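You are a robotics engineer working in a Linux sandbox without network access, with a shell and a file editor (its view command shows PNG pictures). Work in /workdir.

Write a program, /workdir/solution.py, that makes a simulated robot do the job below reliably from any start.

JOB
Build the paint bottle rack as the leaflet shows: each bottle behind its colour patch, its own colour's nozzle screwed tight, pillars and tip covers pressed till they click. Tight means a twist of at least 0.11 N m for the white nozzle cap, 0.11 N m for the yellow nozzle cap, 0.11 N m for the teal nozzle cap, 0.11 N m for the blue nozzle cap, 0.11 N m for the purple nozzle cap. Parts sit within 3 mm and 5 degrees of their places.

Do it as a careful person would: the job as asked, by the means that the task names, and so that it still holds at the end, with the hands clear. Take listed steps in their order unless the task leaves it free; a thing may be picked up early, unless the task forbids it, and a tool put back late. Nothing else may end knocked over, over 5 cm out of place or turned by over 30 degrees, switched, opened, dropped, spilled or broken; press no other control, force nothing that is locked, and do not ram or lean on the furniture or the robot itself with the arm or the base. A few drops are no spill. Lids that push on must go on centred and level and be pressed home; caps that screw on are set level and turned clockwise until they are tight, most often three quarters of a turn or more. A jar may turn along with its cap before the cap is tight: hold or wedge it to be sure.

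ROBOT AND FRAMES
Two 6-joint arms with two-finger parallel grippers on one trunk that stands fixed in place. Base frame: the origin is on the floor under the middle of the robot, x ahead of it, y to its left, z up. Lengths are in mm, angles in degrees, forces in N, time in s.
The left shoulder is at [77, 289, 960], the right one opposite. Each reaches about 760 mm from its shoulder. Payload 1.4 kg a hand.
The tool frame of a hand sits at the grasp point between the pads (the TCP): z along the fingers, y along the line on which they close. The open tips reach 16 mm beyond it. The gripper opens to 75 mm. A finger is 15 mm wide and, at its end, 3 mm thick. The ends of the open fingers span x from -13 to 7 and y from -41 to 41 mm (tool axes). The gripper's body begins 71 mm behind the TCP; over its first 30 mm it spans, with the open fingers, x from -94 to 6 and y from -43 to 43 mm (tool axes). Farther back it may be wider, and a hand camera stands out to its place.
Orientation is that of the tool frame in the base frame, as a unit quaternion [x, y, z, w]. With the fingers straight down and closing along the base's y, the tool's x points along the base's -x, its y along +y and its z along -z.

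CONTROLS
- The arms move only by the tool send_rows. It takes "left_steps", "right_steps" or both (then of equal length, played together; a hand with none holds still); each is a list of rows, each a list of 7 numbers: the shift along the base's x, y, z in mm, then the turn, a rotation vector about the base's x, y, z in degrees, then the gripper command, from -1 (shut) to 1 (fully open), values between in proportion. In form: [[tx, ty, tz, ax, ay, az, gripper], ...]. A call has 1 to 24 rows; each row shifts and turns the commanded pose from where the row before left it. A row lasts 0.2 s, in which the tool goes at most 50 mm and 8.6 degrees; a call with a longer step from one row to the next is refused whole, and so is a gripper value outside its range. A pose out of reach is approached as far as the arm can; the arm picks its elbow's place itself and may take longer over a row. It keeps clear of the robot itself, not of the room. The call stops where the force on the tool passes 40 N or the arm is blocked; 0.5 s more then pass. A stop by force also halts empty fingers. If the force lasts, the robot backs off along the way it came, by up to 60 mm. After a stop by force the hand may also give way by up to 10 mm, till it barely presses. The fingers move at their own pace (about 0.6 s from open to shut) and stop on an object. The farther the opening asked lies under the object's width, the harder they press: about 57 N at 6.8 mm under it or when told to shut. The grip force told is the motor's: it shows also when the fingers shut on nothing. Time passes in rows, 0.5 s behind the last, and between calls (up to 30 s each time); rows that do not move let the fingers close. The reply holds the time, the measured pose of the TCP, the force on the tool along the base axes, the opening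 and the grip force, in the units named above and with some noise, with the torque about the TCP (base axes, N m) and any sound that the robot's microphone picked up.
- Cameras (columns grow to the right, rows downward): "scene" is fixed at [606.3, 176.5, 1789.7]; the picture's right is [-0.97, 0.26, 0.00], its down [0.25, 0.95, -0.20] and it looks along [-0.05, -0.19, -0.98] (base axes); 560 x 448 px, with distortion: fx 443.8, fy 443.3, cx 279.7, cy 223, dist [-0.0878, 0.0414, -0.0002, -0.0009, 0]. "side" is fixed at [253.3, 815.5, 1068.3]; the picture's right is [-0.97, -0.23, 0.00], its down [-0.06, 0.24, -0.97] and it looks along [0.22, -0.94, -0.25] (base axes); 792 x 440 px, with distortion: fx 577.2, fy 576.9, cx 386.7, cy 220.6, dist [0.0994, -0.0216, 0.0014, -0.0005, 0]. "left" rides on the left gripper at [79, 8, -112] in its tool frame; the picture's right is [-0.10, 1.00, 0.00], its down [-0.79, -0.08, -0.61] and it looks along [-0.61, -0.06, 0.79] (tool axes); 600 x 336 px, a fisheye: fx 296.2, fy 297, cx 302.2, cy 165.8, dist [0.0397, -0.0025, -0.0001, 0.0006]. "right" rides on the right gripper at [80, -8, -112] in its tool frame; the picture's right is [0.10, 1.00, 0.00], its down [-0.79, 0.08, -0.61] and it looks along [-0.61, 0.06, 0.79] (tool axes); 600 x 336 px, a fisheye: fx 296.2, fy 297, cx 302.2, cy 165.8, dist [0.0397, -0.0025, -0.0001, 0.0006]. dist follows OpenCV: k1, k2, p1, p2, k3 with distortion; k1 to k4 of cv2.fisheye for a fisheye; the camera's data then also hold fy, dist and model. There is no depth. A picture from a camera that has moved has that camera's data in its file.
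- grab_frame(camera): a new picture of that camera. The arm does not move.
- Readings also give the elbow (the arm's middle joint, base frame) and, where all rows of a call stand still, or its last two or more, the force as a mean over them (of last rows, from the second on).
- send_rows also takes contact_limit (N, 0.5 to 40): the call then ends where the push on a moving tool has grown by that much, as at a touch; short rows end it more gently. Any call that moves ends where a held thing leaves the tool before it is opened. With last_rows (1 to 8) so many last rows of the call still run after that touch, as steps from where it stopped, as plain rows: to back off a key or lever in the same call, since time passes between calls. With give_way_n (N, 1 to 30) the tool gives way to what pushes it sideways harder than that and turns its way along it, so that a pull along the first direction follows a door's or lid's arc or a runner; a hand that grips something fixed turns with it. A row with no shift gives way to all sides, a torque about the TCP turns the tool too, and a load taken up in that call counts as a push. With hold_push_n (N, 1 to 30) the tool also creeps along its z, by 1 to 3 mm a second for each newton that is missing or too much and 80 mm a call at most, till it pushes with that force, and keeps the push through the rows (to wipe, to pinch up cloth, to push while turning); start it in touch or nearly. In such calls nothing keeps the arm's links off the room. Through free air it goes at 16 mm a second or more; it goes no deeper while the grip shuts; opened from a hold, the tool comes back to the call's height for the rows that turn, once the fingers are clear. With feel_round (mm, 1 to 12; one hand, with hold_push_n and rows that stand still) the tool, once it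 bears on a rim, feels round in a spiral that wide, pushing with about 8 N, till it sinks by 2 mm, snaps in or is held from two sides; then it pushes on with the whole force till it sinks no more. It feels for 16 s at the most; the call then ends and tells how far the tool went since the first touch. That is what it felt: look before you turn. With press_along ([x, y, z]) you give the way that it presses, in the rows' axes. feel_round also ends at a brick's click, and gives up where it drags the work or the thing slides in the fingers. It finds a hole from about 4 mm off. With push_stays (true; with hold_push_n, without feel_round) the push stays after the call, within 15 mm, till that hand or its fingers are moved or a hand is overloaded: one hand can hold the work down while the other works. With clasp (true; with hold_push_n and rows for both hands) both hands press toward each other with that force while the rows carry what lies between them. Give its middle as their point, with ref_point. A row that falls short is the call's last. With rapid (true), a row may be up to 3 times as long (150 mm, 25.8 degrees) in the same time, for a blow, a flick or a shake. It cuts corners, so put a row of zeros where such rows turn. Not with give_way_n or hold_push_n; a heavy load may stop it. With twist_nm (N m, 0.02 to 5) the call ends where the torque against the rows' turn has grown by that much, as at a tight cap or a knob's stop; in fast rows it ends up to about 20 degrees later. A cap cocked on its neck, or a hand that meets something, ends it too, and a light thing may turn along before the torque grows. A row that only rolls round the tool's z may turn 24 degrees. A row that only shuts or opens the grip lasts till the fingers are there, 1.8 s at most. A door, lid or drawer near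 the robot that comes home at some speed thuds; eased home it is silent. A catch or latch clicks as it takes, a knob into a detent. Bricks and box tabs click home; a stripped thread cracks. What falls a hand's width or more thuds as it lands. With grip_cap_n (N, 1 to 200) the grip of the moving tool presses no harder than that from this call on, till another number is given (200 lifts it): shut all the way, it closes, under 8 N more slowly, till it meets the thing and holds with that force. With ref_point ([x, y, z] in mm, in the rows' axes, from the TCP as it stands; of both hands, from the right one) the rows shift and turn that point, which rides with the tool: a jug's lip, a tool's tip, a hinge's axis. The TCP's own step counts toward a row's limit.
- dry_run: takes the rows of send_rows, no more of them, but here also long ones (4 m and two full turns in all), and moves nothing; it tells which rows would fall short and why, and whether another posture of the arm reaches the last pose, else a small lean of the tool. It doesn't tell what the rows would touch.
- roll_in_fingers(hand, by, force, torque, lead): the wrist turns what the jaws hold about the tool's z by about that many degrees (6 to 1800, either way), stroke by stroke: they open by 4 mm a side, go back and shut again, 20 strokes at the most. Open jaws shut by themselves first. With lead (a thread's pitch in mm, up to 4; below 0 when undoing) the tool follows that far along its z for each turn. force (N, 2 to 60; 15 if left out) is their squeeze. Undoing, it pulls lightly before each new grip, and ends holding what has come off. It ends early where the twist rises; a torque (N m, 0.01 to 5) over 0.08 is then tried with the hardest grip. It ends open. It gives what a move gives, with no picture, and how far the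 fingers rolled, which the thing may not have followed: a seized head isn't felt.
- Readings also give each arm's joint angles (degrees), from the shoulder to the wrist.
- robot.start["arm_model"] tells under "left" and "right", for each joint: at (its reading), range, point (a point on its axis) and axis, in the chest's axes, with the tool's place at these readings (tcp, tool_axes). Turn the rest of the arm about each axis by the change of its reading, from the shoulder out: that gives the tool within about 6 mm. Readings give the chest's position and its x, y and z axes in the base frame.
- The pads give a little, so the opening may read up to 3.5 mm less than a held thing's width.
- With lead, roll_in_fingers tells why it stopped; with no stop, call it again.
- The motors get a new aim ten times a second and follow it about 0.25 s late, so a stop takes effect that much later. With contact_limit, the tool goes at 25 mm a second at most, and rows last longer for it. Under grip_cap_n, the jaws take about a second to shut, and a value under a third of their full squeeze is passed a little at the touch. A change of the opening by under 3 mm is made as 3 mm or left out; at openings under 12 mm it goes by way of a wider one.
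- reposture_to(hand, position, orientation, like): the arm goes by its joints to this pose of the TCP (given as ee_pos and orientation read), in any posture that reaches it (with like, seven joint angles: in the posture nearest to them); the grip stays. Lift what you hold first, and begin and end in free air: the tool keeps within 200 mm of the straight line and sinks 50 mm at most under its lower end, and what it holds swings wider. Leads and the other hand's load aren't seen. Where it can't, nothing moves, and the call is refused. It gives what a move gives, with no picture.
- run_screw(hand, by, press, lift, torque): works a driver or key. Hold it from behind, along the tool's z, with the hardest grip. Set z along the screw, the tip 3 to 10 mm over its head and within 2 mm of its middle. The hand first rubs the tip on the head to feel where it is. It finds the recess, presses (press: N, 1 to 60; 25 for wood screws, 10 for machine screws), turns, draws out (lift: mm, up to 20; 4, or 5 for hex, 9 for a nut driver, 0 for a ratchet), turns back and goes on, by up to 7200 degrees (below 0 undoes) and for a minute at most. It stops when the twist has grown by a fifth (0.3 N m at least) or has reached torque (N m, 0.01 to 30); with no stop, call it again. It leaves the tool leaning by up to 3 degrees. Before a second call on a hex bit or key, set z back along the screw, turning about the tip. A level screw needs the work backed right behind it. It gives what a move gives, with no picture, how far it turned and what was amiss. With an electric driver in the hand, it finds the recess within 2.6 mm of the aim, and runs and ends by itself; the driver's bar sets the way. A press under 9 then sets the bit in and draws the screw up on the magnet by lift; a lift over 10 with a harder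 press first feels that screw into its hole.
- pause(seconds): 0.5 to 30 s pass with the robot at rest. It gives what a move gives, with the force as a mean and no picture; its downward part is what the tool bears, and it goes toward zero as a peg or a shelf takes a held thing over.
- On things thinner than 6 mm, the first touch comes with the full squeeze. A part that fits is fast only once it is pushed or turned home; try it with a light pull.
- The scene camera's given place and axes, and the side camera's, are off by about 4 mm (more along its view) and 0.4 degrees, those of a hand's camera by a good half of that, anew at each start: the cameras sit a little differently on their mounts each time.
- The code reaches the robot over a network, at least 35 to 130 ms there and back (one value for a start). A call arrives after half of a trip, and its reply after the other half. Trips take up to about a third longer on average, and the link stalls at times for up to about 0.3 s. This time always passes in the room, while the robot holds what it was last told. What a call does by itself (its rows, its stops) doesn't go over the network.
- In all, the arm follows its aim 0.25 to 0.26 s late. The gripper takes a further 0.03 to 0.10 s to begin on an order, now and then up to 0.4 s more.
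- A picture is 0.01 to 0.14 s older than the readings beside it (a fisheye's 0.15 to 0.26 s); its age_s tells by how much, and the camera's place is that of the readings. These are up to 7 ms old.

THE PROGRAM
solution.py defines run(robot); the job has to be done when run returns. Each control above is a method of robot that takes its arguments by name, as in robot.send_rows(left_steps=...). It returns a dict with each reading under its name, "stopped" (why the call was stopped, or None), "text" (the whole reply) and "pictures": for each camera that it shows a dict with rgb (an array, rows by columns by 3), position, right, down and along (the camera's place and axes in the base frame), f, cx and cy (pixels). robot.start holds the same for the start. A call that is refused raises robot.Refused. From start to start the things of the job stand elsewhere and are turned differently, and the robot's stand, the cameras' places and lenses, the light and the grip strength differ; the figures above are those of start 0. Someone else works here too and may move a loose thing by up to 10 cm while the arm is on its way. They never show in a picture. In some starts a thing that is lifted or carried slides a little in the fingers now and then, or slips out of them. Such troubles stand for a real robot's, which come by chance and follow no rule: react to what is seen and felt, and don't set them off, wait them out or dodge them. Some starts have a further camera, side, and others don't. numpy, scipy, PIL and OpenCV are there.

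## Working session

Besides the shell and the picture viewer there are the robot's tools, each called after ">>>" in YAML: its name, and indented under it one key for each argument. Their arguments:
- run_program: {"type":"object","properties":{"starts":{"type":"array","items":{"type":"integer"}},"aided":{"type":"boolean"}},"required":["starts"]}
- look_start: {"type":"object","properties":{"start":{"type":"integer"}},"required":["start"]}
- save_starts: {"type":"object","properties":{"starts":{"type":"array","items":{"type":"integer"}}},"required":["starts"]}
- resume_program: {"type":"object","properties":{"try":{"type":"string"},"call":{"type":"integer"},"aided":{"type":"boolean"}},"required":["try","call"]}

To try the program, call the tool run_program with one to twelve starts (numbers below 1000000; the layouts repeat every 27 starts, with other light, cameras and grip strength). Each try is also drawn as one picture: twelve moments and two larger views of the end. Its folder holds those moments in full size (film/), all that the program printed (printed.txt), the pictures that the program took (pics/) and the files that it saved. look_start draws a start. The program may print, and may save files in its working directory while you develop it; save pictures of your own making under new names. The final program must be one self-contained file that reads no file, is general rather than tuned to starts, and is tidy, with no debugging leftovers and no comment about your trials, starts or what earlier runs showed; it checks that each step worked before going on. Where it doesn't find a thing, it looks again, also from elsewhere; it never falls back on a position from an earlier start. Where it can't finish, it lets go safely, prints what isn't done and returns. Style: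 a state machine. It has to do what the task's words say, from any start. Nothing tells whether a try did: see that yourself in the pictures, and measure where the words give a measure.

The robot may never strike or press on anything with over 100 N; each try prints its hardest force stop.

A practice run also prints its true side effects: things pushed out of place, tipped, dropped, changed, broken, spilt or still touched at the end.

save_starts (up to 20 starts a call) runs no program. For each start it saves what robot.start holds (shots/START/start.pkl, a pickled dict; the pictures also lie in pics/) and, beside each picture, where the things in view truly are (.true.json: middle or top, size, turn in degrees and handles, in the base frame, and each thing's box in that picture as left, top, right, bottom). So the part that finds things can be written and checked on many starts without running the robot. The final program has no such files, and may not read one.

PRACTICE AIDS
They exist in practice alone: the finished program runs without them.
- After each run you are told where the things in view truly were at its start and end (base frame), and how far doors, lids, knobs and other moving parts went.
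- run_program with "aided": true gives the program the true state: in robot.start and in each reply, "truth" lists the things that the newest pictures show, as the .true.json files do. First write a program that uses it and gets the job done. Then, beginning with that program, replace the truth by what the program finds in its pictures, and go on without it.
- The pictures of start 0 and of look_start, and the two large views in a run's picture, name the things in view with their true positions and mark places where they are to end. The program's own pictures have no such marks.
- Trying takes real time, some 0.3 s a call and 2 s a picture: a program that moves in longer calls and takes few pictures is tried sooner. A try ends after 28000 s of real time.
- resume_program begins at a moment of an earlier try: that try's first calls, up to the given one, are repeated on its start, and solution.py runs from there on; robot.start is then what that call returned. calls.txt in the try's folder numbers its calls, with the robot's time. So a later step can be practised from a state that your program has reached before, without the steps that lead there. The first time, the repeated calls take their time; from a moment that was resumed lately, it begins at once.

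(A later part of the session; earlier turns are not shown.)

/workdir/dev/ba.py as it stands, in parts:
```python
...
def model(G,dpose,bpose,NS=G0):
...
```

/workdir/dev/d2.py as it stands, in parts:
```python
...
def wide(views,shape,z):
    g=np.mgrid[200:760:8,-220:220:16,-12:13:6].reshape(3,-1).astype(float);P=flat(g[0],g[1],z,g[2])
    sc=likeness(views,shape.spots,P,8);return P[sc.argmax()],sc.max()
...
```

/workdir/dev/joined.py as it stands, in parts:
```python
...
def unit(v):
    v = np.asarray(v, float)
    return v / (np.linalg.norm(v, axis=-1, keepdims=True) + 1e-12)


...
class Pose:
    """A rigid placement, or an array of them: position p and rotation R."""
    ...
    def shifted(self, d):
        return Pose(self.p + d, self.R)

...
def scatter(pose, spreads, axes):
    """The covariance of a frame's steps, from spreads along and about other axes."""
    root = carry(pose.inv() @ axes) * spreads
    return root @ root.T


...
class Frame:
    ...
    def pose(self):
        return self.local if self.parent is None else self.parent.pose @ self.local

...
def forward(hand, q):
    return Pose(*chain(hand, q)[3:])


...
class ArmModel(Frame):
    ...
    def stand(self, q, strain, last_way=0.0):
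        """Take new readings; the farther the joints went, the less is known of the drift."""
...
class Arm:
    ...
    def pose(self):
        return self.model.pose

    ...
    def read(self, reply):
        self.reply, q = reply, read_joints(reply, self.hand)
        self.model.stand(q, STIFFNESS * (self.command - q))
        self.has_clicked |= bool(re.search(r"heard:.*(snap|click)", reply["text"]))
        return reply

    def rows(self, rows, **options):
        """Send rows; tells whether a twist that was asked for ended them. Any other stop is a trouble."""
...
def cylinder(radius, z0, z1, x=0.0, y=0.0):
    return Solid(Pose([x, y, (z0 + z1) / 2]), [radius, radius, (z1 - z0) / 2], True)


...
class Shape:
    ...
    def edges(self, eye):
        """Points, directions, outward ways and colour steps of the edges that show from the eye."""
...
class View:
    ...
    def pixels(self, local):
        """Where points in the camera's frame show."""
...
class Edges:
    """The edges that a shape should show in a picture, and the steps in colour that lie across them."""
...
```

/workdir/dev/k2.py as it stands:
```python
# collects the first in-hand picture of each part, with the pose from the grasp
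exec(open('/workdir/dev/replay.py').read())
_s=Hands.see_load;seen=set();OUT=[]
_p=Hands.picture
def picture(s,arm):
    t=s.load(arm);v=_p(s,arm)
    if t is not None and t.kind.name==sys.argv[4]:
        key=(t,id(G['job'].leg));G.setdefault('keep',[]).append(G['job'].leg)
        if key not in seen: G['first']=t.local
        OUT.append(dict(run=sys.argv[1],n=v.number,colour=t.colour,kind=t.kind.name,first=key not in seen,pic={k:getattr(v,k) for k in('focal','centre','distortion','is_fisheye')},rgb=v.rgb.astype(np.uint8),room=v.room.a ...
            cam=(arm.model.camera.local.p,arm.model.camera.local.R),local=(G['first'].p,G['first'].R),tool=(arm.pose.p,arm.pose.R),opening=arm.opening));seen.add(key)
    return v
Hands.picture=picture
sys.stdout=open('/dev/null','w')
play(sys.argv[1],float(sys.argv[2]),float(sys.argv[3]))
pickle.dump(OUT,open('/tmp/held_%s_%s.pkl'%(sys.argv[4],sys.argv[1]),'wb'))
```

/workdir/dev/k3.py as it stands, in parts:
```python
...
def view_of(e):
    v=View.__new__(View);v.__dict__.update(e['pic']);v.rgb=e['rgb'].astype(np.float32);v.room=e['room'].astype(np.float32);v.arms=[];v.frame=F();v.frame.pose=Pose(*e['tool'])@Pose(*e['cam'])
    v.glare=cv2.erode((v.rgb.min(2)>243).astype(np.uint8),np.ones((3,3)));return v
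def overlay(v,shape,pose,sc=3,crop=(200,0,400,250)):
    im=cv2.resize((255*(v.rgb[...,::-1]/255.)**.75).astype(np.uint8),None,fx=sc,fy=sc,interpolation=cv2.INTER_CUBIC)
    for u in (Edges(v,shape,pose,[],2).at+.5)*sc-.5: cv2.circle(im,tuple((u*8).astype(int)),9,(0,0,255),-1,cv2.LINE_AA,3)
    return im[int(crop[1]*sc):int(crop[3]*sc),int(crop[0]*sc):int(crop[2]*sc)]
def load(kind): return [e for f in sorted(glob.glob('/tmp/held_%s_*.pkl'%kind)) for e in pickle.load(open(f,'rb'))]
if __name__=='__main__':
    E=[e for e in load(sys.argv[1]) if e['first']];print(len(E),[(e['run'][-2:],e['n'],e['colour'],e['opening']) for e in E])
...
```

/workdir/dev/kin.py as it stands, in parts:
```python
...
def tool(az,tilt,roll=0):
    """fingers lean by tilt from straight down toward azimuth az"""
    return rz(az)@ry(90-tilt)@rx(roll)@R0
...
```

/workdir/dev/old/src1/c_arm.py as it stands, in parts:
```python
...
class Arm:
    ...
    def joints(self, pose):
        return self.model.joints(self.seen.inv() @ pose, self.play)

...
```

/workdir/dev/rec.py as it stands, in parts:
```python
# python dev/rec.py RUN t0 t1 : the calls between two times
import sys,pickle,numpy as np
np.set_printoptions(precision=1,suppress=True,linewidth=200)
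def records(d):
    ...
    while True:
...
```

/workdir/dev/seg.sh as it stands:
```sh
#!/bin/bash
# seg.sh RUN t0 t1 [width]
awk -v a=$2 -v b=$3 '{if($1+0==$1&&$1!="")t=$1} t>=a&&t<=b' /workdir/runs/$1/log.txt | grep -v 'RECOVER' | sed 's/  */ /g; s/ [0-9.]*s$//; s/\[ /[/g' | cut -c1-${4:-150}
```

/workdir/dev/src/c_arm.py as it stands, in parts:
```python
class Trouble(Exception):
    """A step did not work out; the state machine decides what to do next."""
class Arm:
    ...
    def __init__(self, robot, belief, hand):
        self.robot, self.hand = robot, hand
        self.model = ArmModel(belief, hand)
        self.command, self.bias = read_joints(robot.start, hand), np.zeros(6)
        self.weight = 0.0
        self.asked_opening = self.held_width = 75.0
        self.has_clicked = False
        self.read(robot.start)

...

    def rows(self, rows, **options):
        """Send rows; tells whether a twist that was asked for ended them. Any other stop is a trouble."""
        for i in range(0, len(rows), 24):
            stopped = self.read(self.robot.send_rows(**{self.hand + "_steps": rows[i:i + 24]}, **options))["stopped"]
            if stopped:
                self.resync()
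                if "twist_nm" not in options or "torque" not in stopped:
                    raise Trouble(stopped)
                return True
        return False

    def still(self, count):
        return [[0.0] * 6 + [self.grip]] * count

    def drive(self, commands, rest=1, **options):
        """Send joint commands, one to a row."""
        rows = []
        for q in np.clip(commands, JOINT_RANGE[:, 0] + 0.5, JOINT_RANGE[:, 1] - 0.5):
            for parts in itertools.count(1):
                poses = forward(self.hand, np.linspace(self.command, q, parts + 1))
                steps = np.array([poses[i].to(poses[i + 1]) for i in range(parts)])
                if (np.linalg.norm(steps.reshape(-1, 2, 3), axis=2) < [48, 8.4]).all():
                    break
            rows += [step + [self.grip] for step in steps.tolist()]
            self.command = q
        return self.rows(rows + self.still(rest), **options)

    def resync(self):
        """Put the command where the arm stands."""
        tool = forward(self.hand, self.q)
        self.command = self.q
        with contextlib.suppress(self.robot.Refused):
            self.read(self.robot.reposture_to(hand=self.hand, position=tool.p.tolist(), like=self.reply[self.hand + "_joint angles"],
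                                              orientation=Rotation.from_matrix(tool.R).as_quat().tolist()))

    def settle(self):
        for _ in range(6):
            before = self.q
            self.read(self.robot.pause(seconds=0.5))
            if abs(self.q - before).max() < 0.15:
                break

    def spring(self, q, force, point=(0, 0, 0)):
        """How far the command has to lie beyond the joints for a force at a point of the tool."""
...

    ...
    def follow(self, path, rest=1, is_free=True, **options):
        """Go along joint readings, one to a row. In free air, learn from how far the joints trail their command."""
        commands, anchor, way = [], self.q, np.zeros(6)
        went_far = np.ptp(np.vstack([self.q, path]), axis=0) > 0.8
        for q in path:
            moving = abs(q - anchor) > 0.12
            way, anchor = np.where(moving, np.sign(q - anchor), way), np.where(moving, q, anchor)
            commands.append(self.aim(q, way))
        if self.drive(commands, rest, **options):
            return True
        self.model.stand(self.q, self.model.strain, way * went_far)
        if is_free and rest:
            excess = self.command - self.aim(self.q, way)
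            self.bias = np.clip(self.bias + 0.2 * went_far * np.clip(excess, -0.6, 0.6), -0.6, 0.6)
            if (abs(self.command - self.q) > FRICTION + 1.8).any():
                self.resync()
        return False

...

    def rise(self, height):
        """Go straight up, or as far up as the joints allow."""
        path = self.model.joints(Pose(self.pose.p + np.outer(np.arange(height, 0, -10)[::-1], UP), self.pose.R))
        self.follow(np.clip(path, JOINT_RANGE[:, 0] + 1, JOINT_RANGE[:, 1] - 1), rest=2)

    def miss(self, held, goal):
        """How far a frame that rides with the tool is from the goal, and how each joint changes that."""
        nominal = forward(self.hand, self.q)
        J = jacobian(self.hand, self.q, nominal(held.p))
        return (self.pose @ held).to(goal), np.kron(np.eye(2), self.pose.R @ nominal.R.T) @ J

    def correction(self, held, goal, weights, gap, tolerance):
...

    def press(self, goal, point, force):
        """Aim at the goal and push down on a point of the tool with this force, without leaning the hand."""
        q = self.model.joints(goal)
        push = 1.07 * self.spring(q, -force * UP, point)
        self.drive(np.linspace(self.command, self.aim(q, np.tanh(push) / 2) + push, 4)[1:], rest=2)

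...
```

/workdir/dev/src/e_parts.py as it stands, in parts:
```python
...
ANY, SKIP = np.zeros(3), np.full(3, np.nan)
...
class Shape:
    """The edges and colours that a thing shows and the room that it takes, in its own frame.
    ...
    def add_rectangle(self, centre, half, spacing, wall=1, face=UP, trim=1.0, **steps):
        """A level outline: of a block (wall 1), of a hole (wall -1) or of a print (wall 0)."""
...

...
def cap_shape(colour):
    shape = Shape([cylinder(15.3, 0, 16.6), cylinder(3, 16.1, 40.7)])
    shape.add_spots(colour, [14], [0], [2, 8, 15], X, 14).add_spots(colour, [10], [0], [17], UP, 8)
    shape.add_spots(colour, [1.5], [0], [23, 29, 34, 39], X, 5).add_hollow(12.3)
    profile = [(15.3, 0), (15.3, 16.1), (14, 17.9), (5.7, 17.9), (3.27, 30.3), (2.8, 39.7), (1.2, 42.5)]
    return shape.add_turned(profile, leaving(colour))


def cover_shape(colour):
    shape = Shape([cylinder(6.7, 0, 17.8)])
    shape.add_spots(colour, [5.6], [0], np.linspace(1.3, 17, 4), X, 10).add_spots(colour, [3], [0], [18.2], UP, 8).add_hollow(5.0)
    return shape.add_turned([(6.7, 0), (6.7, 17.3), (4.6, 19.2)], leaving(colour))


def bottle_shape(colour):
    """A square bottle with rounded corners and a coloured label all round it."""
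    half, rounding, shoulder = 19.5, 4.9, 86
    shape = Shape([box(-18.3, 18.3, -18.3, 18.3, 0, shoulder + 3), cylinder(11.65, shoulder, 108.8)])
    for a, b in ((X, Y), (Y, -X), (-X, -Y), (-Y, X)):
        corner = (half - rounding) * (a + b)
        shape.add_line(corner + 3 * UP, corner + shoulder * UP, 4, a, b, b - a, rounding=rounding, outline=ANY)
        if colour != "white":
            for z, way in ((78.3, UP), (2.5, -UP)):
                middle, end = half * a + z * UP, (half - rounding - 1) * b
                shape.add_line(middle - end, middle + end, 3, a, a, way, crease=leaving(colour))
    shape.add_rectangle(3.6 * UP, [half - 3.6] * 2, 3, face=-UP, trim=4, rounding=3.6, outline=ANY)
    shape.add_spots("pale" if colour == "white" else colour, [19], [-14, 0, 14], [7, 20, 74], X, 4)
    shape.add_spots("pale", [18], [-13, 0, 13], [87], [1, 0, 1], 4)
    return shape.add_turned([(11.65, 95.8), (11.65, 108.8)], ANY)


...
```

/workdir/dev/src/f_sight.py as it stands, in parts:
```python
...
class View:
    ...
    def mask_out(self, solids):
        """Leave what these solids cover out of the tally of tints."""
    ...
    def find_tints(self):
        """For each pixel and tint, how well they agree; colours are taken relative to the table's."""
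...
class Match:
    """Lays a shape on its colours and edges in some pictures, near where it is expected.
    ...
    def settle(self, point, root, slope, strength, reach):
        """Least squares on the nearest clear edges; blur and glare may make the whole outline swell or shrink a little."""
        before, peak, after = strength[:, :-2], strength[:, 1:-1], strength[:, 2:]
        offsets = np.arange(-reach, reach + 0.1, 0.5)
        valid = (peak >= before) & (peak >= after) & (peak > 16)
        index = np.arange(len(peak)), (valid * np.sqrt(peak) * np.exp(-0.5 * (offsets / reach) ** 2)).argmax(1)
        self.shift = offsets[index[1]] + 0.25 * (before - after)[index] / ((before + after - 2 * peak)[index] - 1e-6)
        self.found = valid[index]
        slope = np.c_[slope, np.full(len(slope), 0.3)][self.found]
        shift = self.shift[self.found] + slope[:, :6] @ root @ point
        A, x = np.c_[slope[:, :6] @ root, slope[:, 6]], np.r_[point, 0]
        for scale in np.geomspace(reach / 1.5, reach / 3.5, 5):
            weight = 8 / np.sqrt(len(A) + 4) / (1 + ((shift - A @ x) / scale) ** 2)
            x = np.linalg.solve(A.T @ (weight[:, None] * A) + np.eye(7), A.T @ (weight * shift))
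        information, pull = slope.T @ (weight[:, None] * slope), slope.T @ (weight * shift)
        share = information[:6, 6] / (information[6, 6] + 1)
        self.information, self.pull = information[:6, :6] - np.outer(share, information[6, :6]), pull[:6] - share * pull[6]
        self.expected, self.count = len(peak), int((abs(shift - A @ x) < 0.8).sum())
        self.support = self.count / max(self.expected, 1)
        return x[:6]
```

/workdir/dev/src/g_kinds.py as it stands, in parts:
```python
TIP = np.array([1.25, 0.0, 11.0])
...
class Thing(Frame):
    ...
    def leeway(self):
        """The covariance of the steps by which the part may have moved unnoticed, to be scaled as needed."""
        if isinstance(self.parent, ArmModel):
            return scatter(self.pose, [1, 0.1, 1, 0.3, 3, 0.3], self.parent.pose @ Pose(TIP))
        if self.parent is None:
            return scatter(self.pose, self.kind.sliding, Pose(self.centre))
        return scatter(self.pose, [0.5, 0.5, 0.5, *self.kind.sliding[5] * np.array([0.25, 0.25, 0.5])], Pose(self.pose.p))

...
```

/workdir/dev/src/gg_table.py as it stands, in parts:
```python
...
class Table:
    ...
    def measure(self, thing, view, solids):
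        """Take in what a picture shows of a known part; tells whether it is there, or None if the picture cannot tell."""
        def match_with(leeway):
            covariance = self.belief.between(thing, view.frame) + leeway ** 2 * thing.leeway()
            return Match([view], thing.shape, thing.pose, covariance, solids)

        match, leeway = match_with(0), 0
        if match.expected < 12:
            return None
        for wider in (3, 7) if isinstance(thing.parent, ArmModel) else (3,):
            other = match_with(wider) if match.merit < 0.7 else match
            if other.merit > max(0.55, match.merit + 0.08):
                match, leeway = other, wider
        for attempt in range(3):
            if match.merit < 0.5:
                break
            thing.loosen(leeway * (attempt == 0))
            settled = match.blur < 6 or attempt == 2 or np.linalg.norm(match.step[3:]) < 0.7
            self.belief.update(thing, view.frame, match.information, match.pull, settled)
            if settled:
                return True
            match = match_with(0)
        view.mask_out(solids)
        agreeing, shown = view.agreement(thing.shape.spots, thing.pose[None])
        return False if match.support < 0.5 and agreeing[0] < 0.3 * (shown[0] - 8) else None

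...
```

View /workdir/dev/v/m.png

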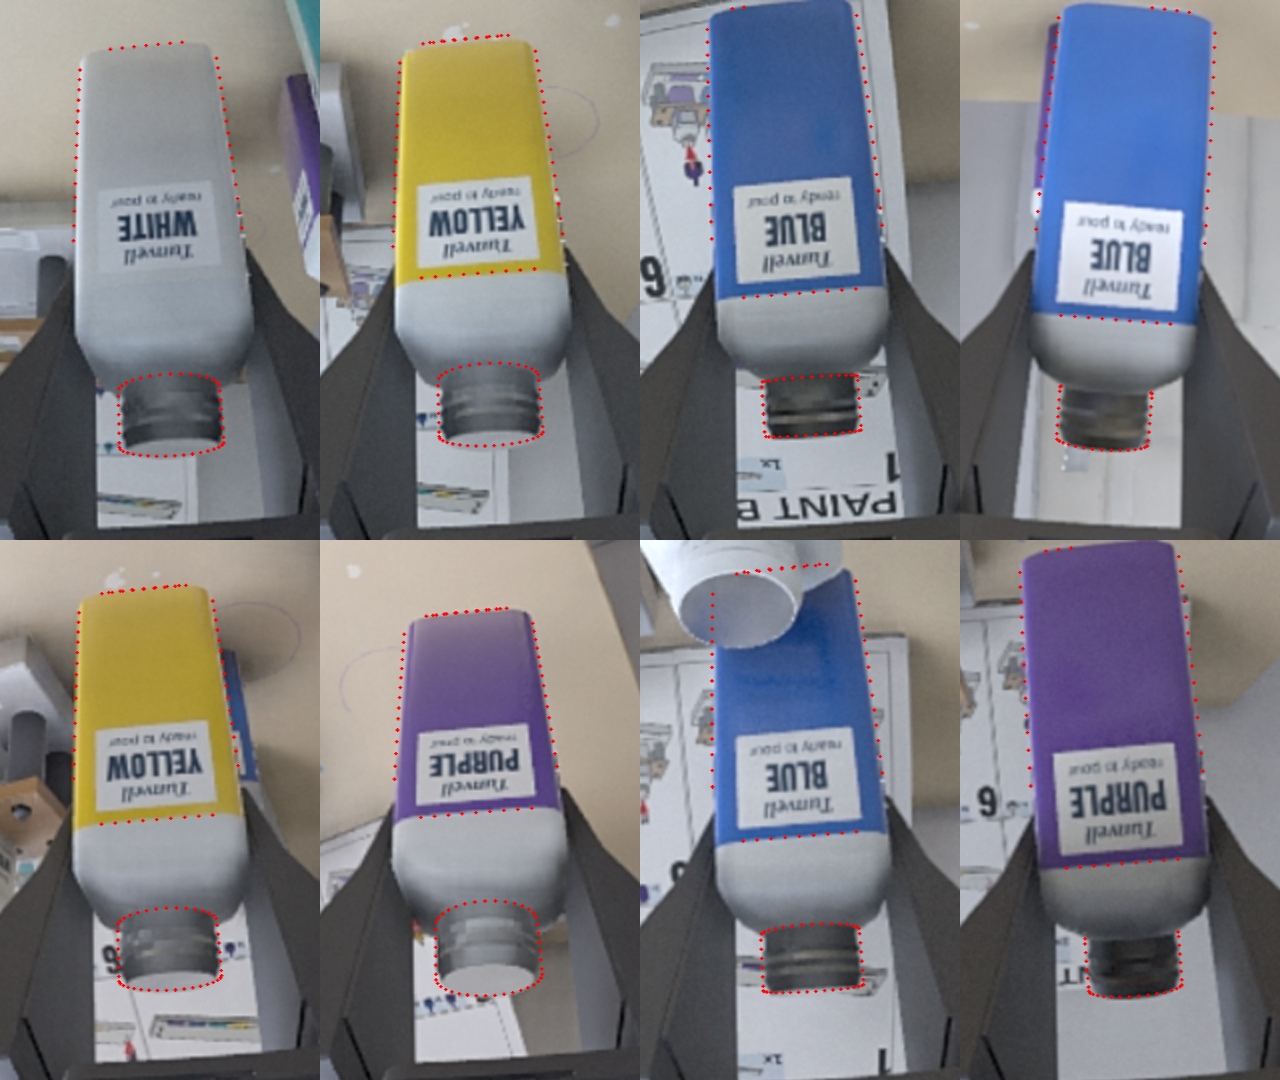

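```bash
cd /workdir; export SRC=dev/old/src_031 OMP_NUM_THREADS=1; cat > dev/k4.py <<'E'
exec(open('/workdir/dev/k3.py').read().split("if __name__")[0])
np.set_printoptions(precision=2)
kind=globals()[sys.argv[1].upper()];rows=[]
for e in load(sys.argv[1]):
    if not e['first']: continue
    v=view_of(e);pose=Pose(*e['tool'])@Pose(*e['local']);sh=kind.shape(e['colour']) if e['colour'] else kind.shape()
    local=v.pose.inv()@pose;pts,along,out,st=sh.edges(local.inv().p);at=v.pixels(local(pts))
    E=Edges(v,sh,pose,[],4);idx=[np.linalg.norm(at-a,axis=1).argmin() for a in E.at]
    s=E.strength;k=s[:,1:-1].argmax(1)+1;i=np.arange(len(s));b,p,a=s[i,k-1],s[i,k],s[i,k+1]
    sft=(k-(s.shape[1]-1)/2)*.5+.25*(b-a)/(b+a-2*p-1e-6);mm=sft/np.linalg.norm(E.slope[:,:3],axis=1)
    for j,n in enumerate(idx):
        if p[j]>30 and abs(sft[j])<3.6: rows.append((abs(along[n,2])>.7,pts[n,2],mm[j],E.normal[j,0]>0,out[n,2],hash((e['run'],e['n']))%10007))
A=np.array(rows,float)
for z0 in range(0,110,10):
    B=A[(A[:,0]==1)&(A[:,1]>=z0)&(A[:,1]<z0+10)]
    if len(B)>10: print('side',z0,len(B),'L %.2f R %.2f'%(np.median(B[B[:,3]==0,2]),np.median(B[B[:,3]==1,2])))
for z in np.unique(A[A[:,0]==0,1].round()):
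    B=A[(A[:,0]==0)&(A[:,1].round()==z)]
    if len(B)>10: print('level',z,len(B),np.percentile(B[:,2],[25,50,75]),'out z %.1f'%B[:,4].mean())
E
python dev/k4.py bottle; grep -h -o '"name": "[a-z]* square bottle"[^}]*' shots/0/pics/*scene*.true.json | head -1; python -c "
import json,glob
d=json.load(open(glob.glob('/workdir/shots/0/pics/*scene*.true.json')[0]));d=d if isinstance(d,list) else d['things']
print([(t['name'],t['size']) for t in d][:3])"
```

```text
side 0 96 L -0.84 R -0.92
side 10 95 L -0.73 R -0.87
side 20 145 L -0.78 R -0.78
side 30 99 L -0.73 R -0.78
side 40 94 L -0.52 R -0.72
side 50 141 L -0.50 R -0.60
side 60 45 L -0.47 R -0.19
side 90 93 L -0.79 R -0.66
side 100 192 L -0.68 R -0.53
level 1.0 97 [-1.28 -0.81 -0.52] out z -0.7
level 2.0 156 [-1.1  -0.68 -0.2 ] out z -0.7
level 78.0 180 [-0.2   0.06  0.24] out z 0.9
level 96.0 147 [-1.04 -0.5  -0.03] out z -0.8
level 109.0 363 [-1.05 -0.15  0.51] out z 0.9
"name": "white square bottle", "centre": [388.0, 232.0, 774.0], "size": [40.0, 40.0, 109.0], "yaw": -173.0, "tilt": 0, "foot_top_z": [720.0, 829.0], "box": [365, 303, 394, 325]
[('rack deck', [348.0, 58.0, 8.0]), ('white square bottle', [40.0, 40.0, 109.0]), ('yellow square bottle', [40.0, 40.0, 109.0])]
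```

```bash
cd /workdir; export SRC=dev/old/src_031 OMP_NUM_THREADS=1; sed -i 's/t.kind.name==sys.argv\[4\]/t.kind.name in sys.argv[4]/; s/^pickle.dump(OUT.*/for k in sys.argv[4].split(","): pickle.dump([o for o in OUT if o["kind"]==k],open("\/tmp\/held_%s_%s.pkl"%(k,sys.argv[1]),"wb"))/' dev/k2.py
(timeout 550 python dev/k2.py 031_start33 860 2270 cap,cover;timeout 200 python dev/k2.py 031_start31 130 350 pillar) & (timeout 550 python dev/k2.py 031_start27 1000 2760 cap,cover; timeout 200 python dev/k2.py 031_start33 130 420 pillar); wait; for k in cap cover pillar; do echo $k; sed 's/range(0,110,10)/range(0,60,6)/; s/z0+10/z0+6/' dev/k4.py > /tmp/k4.py; python /tmp/k4.py $k; done
```

```text
cap
side 18 29 L 0.64 R 0.70
side 24 40 L 0.22 R 0.33
side 30 42 L 0.22 R 0.30
side 36 35 L 0.22 R 0.40
level 0.0 221 [-0.78 -0.09  0.5 ] out z -0.5
level 16.0 37 [-1.04 -0.26  0.96] out z 0.1
level 18.0 54 [-1.31 -1.04  0.13] out z 0.9
level 42.0 33 [-0.29 -0.14  0.71] out z 0.9
cover
side 0 20 L 0.24 R 0.22
level 0.0 128 [-0.3  -0.04  0.31] out z -0.6
level 19.0 44 [-0.98 -0.51 -0.27] out z 0.9
pillar
side 0 62 L -0.09 R 0.07
side 6 59 L -0.05 R 0.10
side 12 25 L -0.03 R 0.12
side 42 49 L -0.03 R 0.04
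side 48 64 L -0.04 R -0.02
level 0.0 143 [-0.26  0.05  0.28] out z -0.7
level 42.0 58 [-0.27 -0.03  0.09] out z 0.8
level 52.0 21 [-0.24 -0.08  0.14] out z 0.4
level 54.0 58 [-0.27 -0.03  0.08] out z 0.9
```

```bash
cd /workdir; dev/seg.sh 031_start53 695 712 130; python dev/rec.py 031_start53 700 712 | cut -c1-190; dev/seg.sh 031_start53 838 852 130;  dev/seg.sh 031_start53 1148 1160 130; python dev/rec.py 031_start53 1150 1160 | cut -c1-190
```

```text
 700 line_up [-1.3 -1.8 -6.7 -0.6 0.3 -0.3]
 700 #82 seen 6 bas:53/66 [-0.2 0. -0.2] pil:51/53 [0.1 0.1 0. ]
 700 see_load off [1.6 1.9 18.6]
 704 press 3 [-0.7 0.7 9.8] F[-2.1 -2.3 4.6]
 704 #83 seen 7 bas:62/67 [-1. 1. -0.9] wbot:L22/34 pil:50/53 [0. 0. -0.]
 704 see_load off [-0.1 -0.3 10.5]
 707 read ['stopped in row 4 (right hand): the arm was blocked; the commanded pose is now the measured one']
 708 resync right
 708 TROUBLE at rows:54 < drive:72 < follow:109 < move:128 < enter:80 < fit:98 < fit:93
fit: stopped in row 4 (right hand): the arm was blocked; the commanded pose is now the measured one
 710 PUT_BACK pillar cpu 268 
394 700 send r 2 [ 4.  -3.   0.1 -0.2 -0.3 -1.2] pos [496.8 239.3 825.5] q [ 51.   65.9  65.6 -21.1  91.    4.5] F [ 1.  0. -1.] 
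395 pic right
396 702 send r 5 [ -4.4  -4.1 -26.   -1.7   1.5   0.2] pos [496.  239.1 822. ] q [ 51.   66.2  65.7 -21.2  90.9   4.6] F [-2. -3.  3.] 
397 704 send r 5 [-12.7 -14.4 -39.   -5.1   3.9  -0.2] pos [493.3 238.5 813.3] q [ 51.1  66.9  65.6 -20.9  90.9   4.8] F [-2. -2.  5.] 
398 pic right
399 705 send r 2 [12.7 17.9 52.6  6.1 -4.3  0.3] pos [495.5 238.6 818.2] q [ 51.   66.5  65.5 -20.8  90.8   4.6] F [-6. -8.  2.] 
400 707 send r 4 [ 0.1  3.1 26.6  0.4 -1.  -0.5] pos [494.9 239.1 821.2] q [ 51.1  66.2  65.2 -19.8  91.1   4.6] F [ 1. -0. -1.] stopped in row 4 (right hand): the arm was blocked
401 708 repo r 0 [0. 0. 0. 0. 0. 0.] pos [495.  239.1 821. ] q [ 51.1  66.2  65.2 -19.8  91.1   4.6] F [ 0.  0. -0.] 
402 708 send r 1 [ 2.3 -0.2  3.5  0.3 -0.3 -0.2] pos [496.3 237.8 821. ] q [ 50.9  66.2  65.2 -19.8  91.1   4.5] F [ 2.  3. -0.] 
403 710 send r 5 [ 0.1 -3.4 36.7 -0.1  0.  -0.1] pos [496.3 236.3 845.1] q [ 50.8  63.   65.4 -16.7  91.    4.5] F [ 5.  7. -3.] 
 838 line_up [-2.4 0.3 -7.4 -0. 0.1 0. ]
 838 #104 seen 6 bas:69/69 [-0.1 -0.3 0.2] wbot:? L33/86 ycap:L67/103
 838 see_load off [2.4 -0.1 57.1]
 841 press 3 [-2.9 1.4 36.5] F[1.5 -0.6 1.6]
 841 #105 seen 6 bas:100/100 [0.3 -0. 0.1] dec:L111/156 wbot:? L31/73 ycap:L67/99
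 841 see_load off [-3.1 1.3 36.3]
 845 press 2 [-1.5 1. 4.9] F[3.5 -1.6 5.4]
 846 press 4 [-1.4 1. 4.9] F[2.2 -0.2 7.5]
 848 press 7 [-1.2 0.8 4.7] F[0.5 -0.1 9.6]
 848 TROUBLE at press_home:93 < fit:99 < fit:93
fit: the white bottle does not go home
 851 PUT_BACK white bottle cpu 277 
 1148 press 3 [0.1 -1.7 1.3] F[4.1 3.8 5.4]
 1148 #155 seen 3 ybot:L35/72 wbot:25/29 [1. -0.3 -0. ] wcap:42/55 [-0. -0.1 -0. ]
 1148 see_load off [-0.5 -2.2 1.8]
 1150 press 2 [-0.9 -2.5 1.1] F[-3.1 -3.8 3. ]
 1152 press 4 [-0.9 -1.6 1.5] F[-1.6 -2.4 5.5]
 1153 press 7 [-0.9 -0.8 0.7] F[-4.6 -5.9 8.2]
 1155 set_opening 40 -> 39.9 0.0N
 1157 read ['stopped in row 5 (right hand): the arm was blocked; the commanded pose is now the measured one']
 1158 resync right
 1158 TROUBLE at rows:54 < drive:72 < follow:109 < rise:133 < let_go:183 < fit:103 < fit:93
fit: stopped in row 5 (right hand): the arm was blocked; the commanded pose is now the measured one
 1158 CHECK white cap cpu 296 
 1158 #156 seen 2 wbot:L19/25 [-0.4 -0.6 -0.5] wcap:L49/84 [0.5 0.3 0.9]
 1158 sits True [0.3 0. 1. ] tilt 0.9
 1158 SCREW white cap cpu 296 ck777
 1158 stroke_plan left 52 40.0..-60.0
771 1152 send r 5 [ -9.6  -8.6 -26.8  -3.3   3.    0. ] pos [514.8 201.4 884.9] q [ 47.2  55.4  69.6 -12.2  88.    2.3] F [-2. -2.  6.] 
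772 1153 send r 5 [-14.9 -14.9 -36.   -4.8   4.4   0.1] pos [514.3 201.7 882. ] q [ 47.2  55.8  68.9 -11.4  87.9   2.5] F [-5. -6.  8.] 
773 1154 send r 3 [29.4 32.4 90.9 11.4 -9.6  0.5] pos [517.8 200.2 888.2] q [ 46.9  55.4  68.8 -11.4  88.    2.2] F [2. 2. 1.] 
774 1155 send r 1 [0. 0. 0. 0. 0. 0.] pos [517.5 200.4 888.3] q [ 46.9  55.4  68.8 -11.4  88.    2.3] F [2. 3. 0.] 
775 1157 send r 5 [ 4.2 -1.1 53.4  1.2 -1.5 -0.3] pos [518.6 199.2 913.3] q [46.8 53.3 66.6 -6.8 88.   2.2] F [1. 0. 1.] stopped in row 5 (right hand): the arm was blocked
776 1158 repo r 0 [0. 0. 0. 0. 0. 0.] pos [518.2 199.5 913.1] q [46.8 53.3 66.6 -6.8 88.   2.2] F [0. 1. 0.] 
777 pic right
```

```bash
cd /workdir; dev/seg.sh 031_start36 2652 2680 140 | grep -v line_up; dev/seg.sh 031_start53 2238 2252 140| grep -v line_up; dev/seg.sh 031_start53 2310 2345 140 | grep -v line_up | head -24
```

```text
 2656 #356 seen 12 dec:L12/17 tcap:L63/85 [0.4 0.1 -0.8] tcov:21/27 [-0.3 0.1 -0. ]
 2656 see_load off [0.4 -0.6 18.3]
 2660 press 3 [3. -1.1 11.3] F[2.5 -1.4 6.2]
 2660 #357 seen 13 dec:L11/18 pcap:L61/86 tcap:L58/74 [1.9 -0.3 2.3] ycap:L38/54 wcap:L29/47 tcov:19/24 [-0.1 -0. -0.1]
 2660 see_load off [0.1 -0.3 8.7]
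 2662 press 7 [0.4 -0.3 8.7] F[-2.8 1.9 8.2]
 2663 press 10 [-0.8 1.6 7.8] F[-5.1 1.7 11.2]
 2665 press 13 [-0.5 1.4 7.9] F[-5.4 2.4 14.2]
 2666 press 16 [-0.5 0.9 8. ] F[-4. 2.6 18.1]
 2668 press 19 [-142.6 66. -152.2] F[-0.4 0.4 -2.9]
 2670 press 22 [-152.1 70.4 -152.9] F[0.2 -0.2 -0.5]
 2671 press 25 [-153.3 71.3 -152.6] F[2.9 -1.3 2.5]
 2673 press 28 [-154. 71.8 -152.7] F[2. -0.6 5.4]
 2674 press 31 [-154.5 72.2 -152.9] F[4.6 -0.8 9.9]
 2674 TROUBLE at press_home:93 < fit:99 < fit:93
fit: the teal cover does not go home
 2677 PUT_BACK teal cover cpu 330 
 2239 #275 seen 6 pcap:L29/43 bcap:L44/57 tcap:L57/83 [0.1 -0.2 -0.4] ycap:L47/63 wcap:L63/74 tcov:? L13/42
 2239 see_load off [-0.1 0.7 21.2]
 2242 press 3 [-0.6 0.5 6.8] F[0.1 1.1 6.1]
 2242 #276 seen 8 pcap:L33/50 bcap:L57/85 tcap:L48/73 [0.8 -0. 0. ] ycap:L47/64 tcov:? L11/31 ycov:L41/50
 2242 see_load off [-0.8 0. 7.6]
 2244 press 7 [-0.5 1.3 7.1] F[-0.2 0.3 9.9]
 2246 press 10 [-1.2 1.6 5.4] F[-1. -1.3 13.1]
 2248 press 13 [-1.5 2.3 4.7] F[-3.1 -1.1 16.2]
 2250 read ['stopped in row 5 (right hand): the arm was blocked; the commanded pose is now the measured one']
 2250 resync right
 2250 TROUBLE at rows:54 < drive:72 < press:186 < press_home:89 < fit:99 < fit:93
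fit: stopped in row 5 (right hand): the arm was blocked; the commanded pose is now the measured one
 2312 #284 seen 11 dec:L11/16 pcap:L57/84 bcap:L60/85 tcap:L61/83 [0.1 0.1 -0.4] ycap:L26/39 tcov:L15/20 [0.1 -0.1 1.2]
 2312 see_load off [1.3 -0.3 21.9]
 2316 press 3 [-1.1 1.5 0.6] F[2.7 -0.5 4.3]
 2316 #285 seen 13 tbot:L30/31 pcap:L60/84 tcap:L46/65 [-1.2 -1.8 0.8] ycap:L46/64 tcov:L15/21 [1.3 -0.6 -0.1] wcov:L36/49
 2316 see_load off [3.7 -1.4 -0.5]
 2318 press 7 [6.9 -4.3 -1.4] F[4.4 -3.8 7.8]
 2319 press 10 [5.4 -3.8 -2.4] F[3.5 -1.9 11.5]
 2321 press 13 [4.8 -4.1 -2.5] F[3.3 -2.3 13.7]
 2322 press 16 [3.7 -3.5 -3.3] F[0.3 -1.3 14.9]
 2324 press 19 [3. -3.1 -4.3] F[3. -2.2 17.5]
 2326 press 22 [1.3 -2.9 -7.5] F[2.3 -1.6 20.1]
 2328 read ['heard: snap', 'stopped in row 5 (left hand): the arm was blocked; the commanded pose is now the measured one']
 2328 resync left
 2328 TROUBLE at rows:54 < drive:72 < press:186 < press_home:89 < fit:99 < fit:93
fit: stopped in row 5 (left hand): the arm was blocked; the commanded pose is now the measured one
 2331 PUT_BACK teal cover cpu 390 
 2334 resync left
 2336 #286 seen 4 pcap:L39/57 tcap:? L2/21 tcov:L11/15 [-1.4 0.8 2.8] ycov:L37/44
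 2341 read ['stopped in row 21 (left hand): the arm was blocked; the commanded pose is now the measured one']
 2342 resync left
 2342 TROUBLE at rows:54 < drive:72 < follow:109 < move:128 < set_down:194 < put_back:89
put_back: stopped in row 21 (left hand): the arm was blocked; the commanded pose is now the measured one
 2344 PUT_BACK teal cover cpu 390 
```

```bash
cd /workdir; cat > /tmp/ed.py <<'E'
import re
def sub(f,a,b,n=1):
    p='/workdir/dev/src/'+f;s=open(p).read()
    assert s.count(a)>=1,(f,a);assert n==0 or s.count(a)==n,(f,a,s.count(a))
    open(p,'w').write(s.replace(a,b))
def between(f,a,b,new):
    p='/workdir/dev/src/'+f;s=open(p).read();i=s.index(a);j=s.index(b,i+1) if b else len(s)
    open(p,'w').write(s[:i]+new+s[j:])
E
cp /tmp/ed.py dev/ed.py; cat > /tmp/e1.py <<'E'
exec(open('/workdir/dev/ed.py').read())
f='c_arm.py'
sub(f,"        self.weight = 0.0\n        self.asked","        self.weight = self.turned_since_anchor = 0.0\n        self.asked")
between(f,"    def rows(self","    def still(",'''    def rows(self, rows, **options):
        """Send rows; tells whether a twist that was asked for ended them. Any other stop is a trouble."""
        for i in range(0, len(rows), 24):
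            reply = self.read(self.robot.send_rows(**{self.hand + "_steps": rows[i:i + 24]}, **options))
            stopped = reply["stopped"] or "out of reach" in reply["text"] and "out of reach"
            if stopped:
                self.resync()
                if "twist_nm" not in options or "torque" not in stopped:
                    raise Trouble(stopped)
                return True
        return False

''')
between(f,"    def drive(self","    def settle(",'''    def drive(self, commands, rest=1, **options):
        """Send joint commands, one to a row, and then rest; a stretched arm swings for longer."""
        rows = []
        for q in np.clip(commands, JOINT_RANGE[:, 0] + 0.5, JOINT_RANGE[:, 1] - 0.5):
            for parts in itertools.count(1):
                poses = forward(self.hand, np.linspace(self.command, q, parts + 1))
                steps = np.array([poses[i].to(poses[i + 1]) for i in range(parts)])
                if (np.linalg.norm(steps.reshape(-1, 2, 3), axis=2) < [48, 8.4]).all():
                    break
            rows += [step + [self.grip] for step in steps.tolist()]
            self.turned_since_anchor += abs(q - self.command).max()
            self.command = q
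        return self.rows(rows + self.still(rest and rest + 4 * int(self.command[2] < 60)), **options)

    def anchor(self):
        """Give the command outright, since the small errors of many rows add up."""
        tool, self.turned_since_anchor = forward(self.hand, self.command), 0.0
        with contextlib.suppress(self.robot.Refused):
            self.read(self.robot.reposture_to(hand=self.hand, position=tool.p.tolist(), like=self.reply[self.hand + "_joint angles"],
                                              orientation=Rotation.from_matrix(tool.R).as_quat().tolist()))

    def resync(self):
        """Put the command where the arm stands."""
        self.settle()
        self.command = self.q
        self.anchor()

''')
sub(f,'''        self.model.stand(self.q, self.model.strain, way * went_far)
        if is_free and rest:
''','''        if is_free and rest and self.turned_since_anchor > 25:
            self.anchor()
            self.settle()
        self.model.stand(self.q, self.model.strain, way * went_far)
        if is_free and rest:
''')
between(f,"    def rise(self","    def miss(",'''    def rise(self, height):
        """Go straight up, or as far up as the joints allow; friction alone may get a short rise stopped."""
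        top = self.pose.shifted(height * UP)
        for is_last in (False, False, True):
            drops = np.arange(0, max(top.p[2] - self.pose.p[2], 1), 10)[::-1]
            path = self.model.joints(Pose(top.p - np.outer(drops, UP), top.R))
            with contextlib.suppress(*[] if is_last else [Trouble]):
                self.follow(np.clip(path, JOINT_RANGE[:, 0] + 1, JOINT_RANGE[:, 1] - 1), rest=2)
                return

''')
sub(f,'''    def press(self, goal, point, force):''','''    def most_force(self, point):
        """The hardest push down on a point of the tool under which the wrist does not count as blocked."""
        return 21.0 / abs(self.spring(self.q, UP, point)[3])

    def press(self, goal, point, force):''')

f='e_parts.py'
sub(f,"half, rounding, shoulder = 19.5, 4.9, 86","half, rounding, shoulder = 18.9, 4.9, 86")
sub(f,"shape = Shape([box(-18.3, 18.3, -18.3, 18.3, 0, shoulder + 3), cylinder(11.65, shoulder, 108.8)])","shape = Shape([box(-17.7, 17.7, -17.7, 17.7, 0, shoulder + 3), cylinder(11.1, shoulder, 108.7)])")
sub(f,"((78.3, UP), (2.5, -UP))","((78.3, UP), (3, -UP))")
sub(f,"shape.add_rectangle(3.6 * UP, [half - 3.6] * 2, 3, face=-UP, trim=4, rounding=3.6, outline=ANY)","shape.add_rectangle(4 * UP, [half - 3.6] * 2, 3, face=-UP, trim=4, rounding=3.6, outline=ANY)")
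sub(f,"[(11.65, 95.8), (11.65, 108.8)]","[(11.1, 96.2), (11.1, 108.7)]")
sub(f,"(3.27, 30.3), (2.8, 39.7), (1.2, 42.5)","(3.5, 30.3), (3.0, 39.7), (1.3, 42.5)")
sub(f,"[(6.7, 0), (6.7, 17.3), (4.6, 19.2)]","[(6.8, 0), (6.8, 17.1), (4.6, 19.0)]")

f='f_sight.py'
sub(f,"slope = np.c_[slope, np.full(len(slope), 0.3)][self.found]","slope = np.c_[slope, 0.3 * np.hypot(1, np.linalg.norm(slope[:, :3], axis=1))][self.found]")
sub(f,"blur and glare may make the whole outline swell or shrink a little.","the whole outline may swell or shrink by some tenths of a pixel and of a millimetre.")

f='g_kinds.py'
sub(f,'''            return scatter(self.pose, [1, 0.1, 1, 0.3, 3, 0.3], self.parent.pose @ Pose(TIP))
''','''            tool = self.parent.pose
            level = unit(np.cross(tool.R[:, 1], UP))
            axes = Pose(tool(TIP), np.transpose([level, tool.R[:, 1], np.cross(level, tool.R[:, 1])]))
            return scatter(self.pose, [0.35, 0.1, 1, 0.2, 0.6 if self.kind.period else 2, 0.2], axes)
''')
sub(f,'''        """The covariance of the steps by which the part may have moved unnoticed, to be scaled as needed."""''','''        """The covariance of the steps by which the part may have moved unnoticed, to be scaled as needed.

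        A held part slides up or down and swivels between the fingers; a loose one slides on the table.
        """''')

f='gg_table.py'
sub(f,'''        for wider in (3, 7) if isinstance(thing.parent, ArmModel) else (3,):
            other = match_with(wider) if match.merit < 0.7 else match
            if other.merit > max(0.55, match.merit + 0.08):
                match, leeway = other, wider
''','''        doubtful, least, lead = (0.7, 0.55, 0.08) if thing.parent is None else (0.55, 0.62, 0.18)
        for wider in (3, 8) if isinstance(thing.parent, ArmModel) else (3,):
            other = match_with(wider) if match.merit < doubtful else match
            if other.merit > max(least, match.merit + lead):
                match, leeway = other, wider
''')
E
python /tmp/e1.py; export OMP_NUM_THREADS=1; unset SRC; for k in bottle; do python dev/k4.py $k; done
cat > dev/k5.py <<'E'
# in-hand matching on the collected pictures: support of the null match, and what wide matches would do
exec(open('/workdir/dev/k3.py').read().split("if __name__")[0])
for kn in sys.argv[1:]:
  kind=globals()[kn.upper()];out=[];wide=[]
  for e in load(kn):
    v=view_of(e);tool=Pose(*e['tool']);pose=tool@Pose(*e['local']);sh=kind.shape(e['colour']) if e['colour'] else kind.shape()
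    v.mask_out([]);v.gradient=np.dstack(np.gradient(cv2.GaussianBlur(np.log(v.rgb[...,2]+30),(0,0),1.0)));v.tints=v.find_tints()
    level=unit(np.cross(tool.R[:,1],UP));axes=Pose(tool(TIP),np.transpose([level,tool.R[:,1],np.cross(level,tool.R[:,1])]))
    L=scatter(pose,[0.35,0.1,1,0.2,0.6 if kind.period else 2,0.2],axes);C=L+scatter(pose,[.3,.3,.3,.1,.1,.1],axes)
    m=Match([v],sh,pose,C,[])
    if m.expected<12: out.append((np.nan,)*5);continue
    d=pose.to(m.pose);out.append((m.merit,d[:3]@level,d[2],d[3:]@tool.R[:,1],m.expected))
    if m.merit<.55:
        for w in (3,8):
            o=Match([v],sh,pose,C+w*w*L,[])
            if o.merit>max(.62,m.merit+.18): d=pose.to(o.pose);wide.append((e['run'][-2:],e['n'],e['colour'],w,round(m.support,2),round(o.merit,2),np.r_[d[:3]@level,d[2],d[3:]@tool.R[:,1]]));break
  A=np.array(out);ok=A[:,0]>=.5;np.set_printoptions(precision=2)
  print(kn,len(A),'few edges',np.isnan(A[:,0]).sum(),'merit pct',np.nanpercentile(A[:,0],[5,25,50,75]),'step mean',A[ok,1:4].mean(0),'sd',A[ok,1:4].std(0));np.set_printoptions(precision=1)
  for w in wide[:12]: print('   ',*w)
E
python dev/k5.py bottle pillar cap cover
```

```text
side 0 98 L -0.13 R -0.25
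side 10 97 L -0.01 R -0.20
side 20 150 L -0.10 R -0.12
side 30 100 L -0.05 R -0.11
side 40 96 L 0.16 R -0.07
side 50 144 L 0.20 R 0.08
side 60 43 L 0.23 R 0.41
side 90 95 L -0.29 R -0.10
side 100 194 L -0.13 R 0.01
level 1.0 31 [-0.93 -0.53 -0.08] out z -0.7
level 2.0 81 [-0.35 -0.    0.44] out z -0.6
level 3.0 140 [-0.36  0.13  0.65] out z -0.7
level 78.0 160 [-0.37 -0.13  0.08] out z 0.9
level 96.0 156 [-0.52 -0.02  0.46] out z -0.8
level 109.0 357 [-0.55  0.09  0.71] out z 0.9
bottle 174 few edges 0 merit pct [0.47 0.6  0.67 0.73] step mean [ 0.11  0.03 -0.1 ] sd [0.31 0.69 0.23]
    27 130 teal 3 0.39 0.76 [ 0.6 -4.4 -0.3]
    27 131 teal 3 0.41 0.74 [ 0.7 -4.5 -0.2]
    27 132 teal 3 0.53 0.68 [ 0.6 -4.3 -0.4]
    33 68 white 8 0.48 0.7 [-0.2  2.  -1.6]
    33 84 teal 3 0.44 0.79 [ 0.5 -3.9  0.3]
pillar 43 few edges 0 merit pct [0.55 0.79 0.9  0.92] step mean [-0.03 -0.02  0.02] sd [0.22 0.34 0.32]
cap 62 few edges 0 merit pct [0.49 0.58 0.64 0.71] step mean [ 0.17 -0.26 -1.21] sd [0.25 0.52 1.2 ]
    27 290 yellow 8 0.56 0.76 [-2.5 -1.8 16.6]
    27 291 yellow 8 0.56 0.76 [-3.2 -1.5 16.6]
cover 30 few edges 0 merit pct [0.52 0.72 0.8  0.91] step mean [ 0.02 -0.16 -0.3 ] sd [0.17 0.51 0.83]
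    27 357 blue 8 0.52 0.76 [  2.9   0.4 -16.7]
```

```bash
cd /workdir; cat > dev/k6.py <<'E'
exec(open('/workdir/dev/k3.py').read().split("if __name__")[0])
ims=[]
for kn,run,ns in (('cap','27',(288,289,290)),('cover','27',(353,356,357)),('cap','27',(158,160,170)),('bottle','27',(129,130,131))):
    E=[e for e in load(kn) if e['run'][-2:]==run];print(kn,[e['n'] for e in E])
    for n in ns:
        e=min(E,key=lambda e:abs(e['n']-n));im=overlay(view_of(e),globals()[kn.upper()].shape(e['colour']),Pose(*e['tool'])@Pose(*e['local']),3,(255,95,355,195) if kn!='bottle' else (255,130,355,230)).copy()
        cv2.putText(im,str(e['n']),(4,16),0,.55,(0,255,255),2);ims.append(im)
cv2.imwrite('dev/v/m.png',np.vstack([np.hstack(ims[i:i+6]) for i in range(0,len(ims),6)])[:, :1800])
im=cv2.imread('dev/v/m.png');cv2.imwrite('dev/v/m.png',cv2.resize(im,None,fx=.85,fy=.85,interpolation=cv2.INTER_AREA))
E
python dev/k6.py
```

```text
cap [160, 161, 162, 163, 164, 165, 166, 167, 168, 169, 170, 171, 172, 173, 174, 175, 176, 177, 178, 179, 180, 181, 182, 183, 184, 185, 186, 187, 188, 189, 190, 191, 192, 196, 197, 198, 199, 213, 214, 221, 222, 223, 224, 225, 244, 245, 246, 247, 265, 266, 270, 271, 272, 273, 274, 290, 291, 295, 296, 297, 298, 299]
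cover [317, 318, 322, 323, 324, 325, 329, 330, 331, 332, 333, 334, 338, 339, 340, 341, 342, 346, 347, 348, 349, 350, 354, 355, 356, 357, 363, 364, 365, 366]
cap [160, 161, 162, 163, 164, 165, 166, 167, 168, 169, 170, 171, 172, 173, 174, 175, 176, 177, 178, 179, 180, 181, 182, 183, 184, 185, 186, 187, 188, 189, 190, 191, 192, 196, 197, 198, 199, 213, 214, 221, 222, 223, 224, 225, 244, 245, 246, 247, 265, 266, 270, 271, 272, 273, 274, 290, 291, 295, 296, 297, 298, 299]
bottle [108, 109, 110, 111, 112, 113, 117, 118, 119, 120, 121, 122, 123, 124, 125, 129, 130, 131, 132, 136, 137, 141, 142, 143, 144, 148, 149, 153, 154, 155, 156]
```

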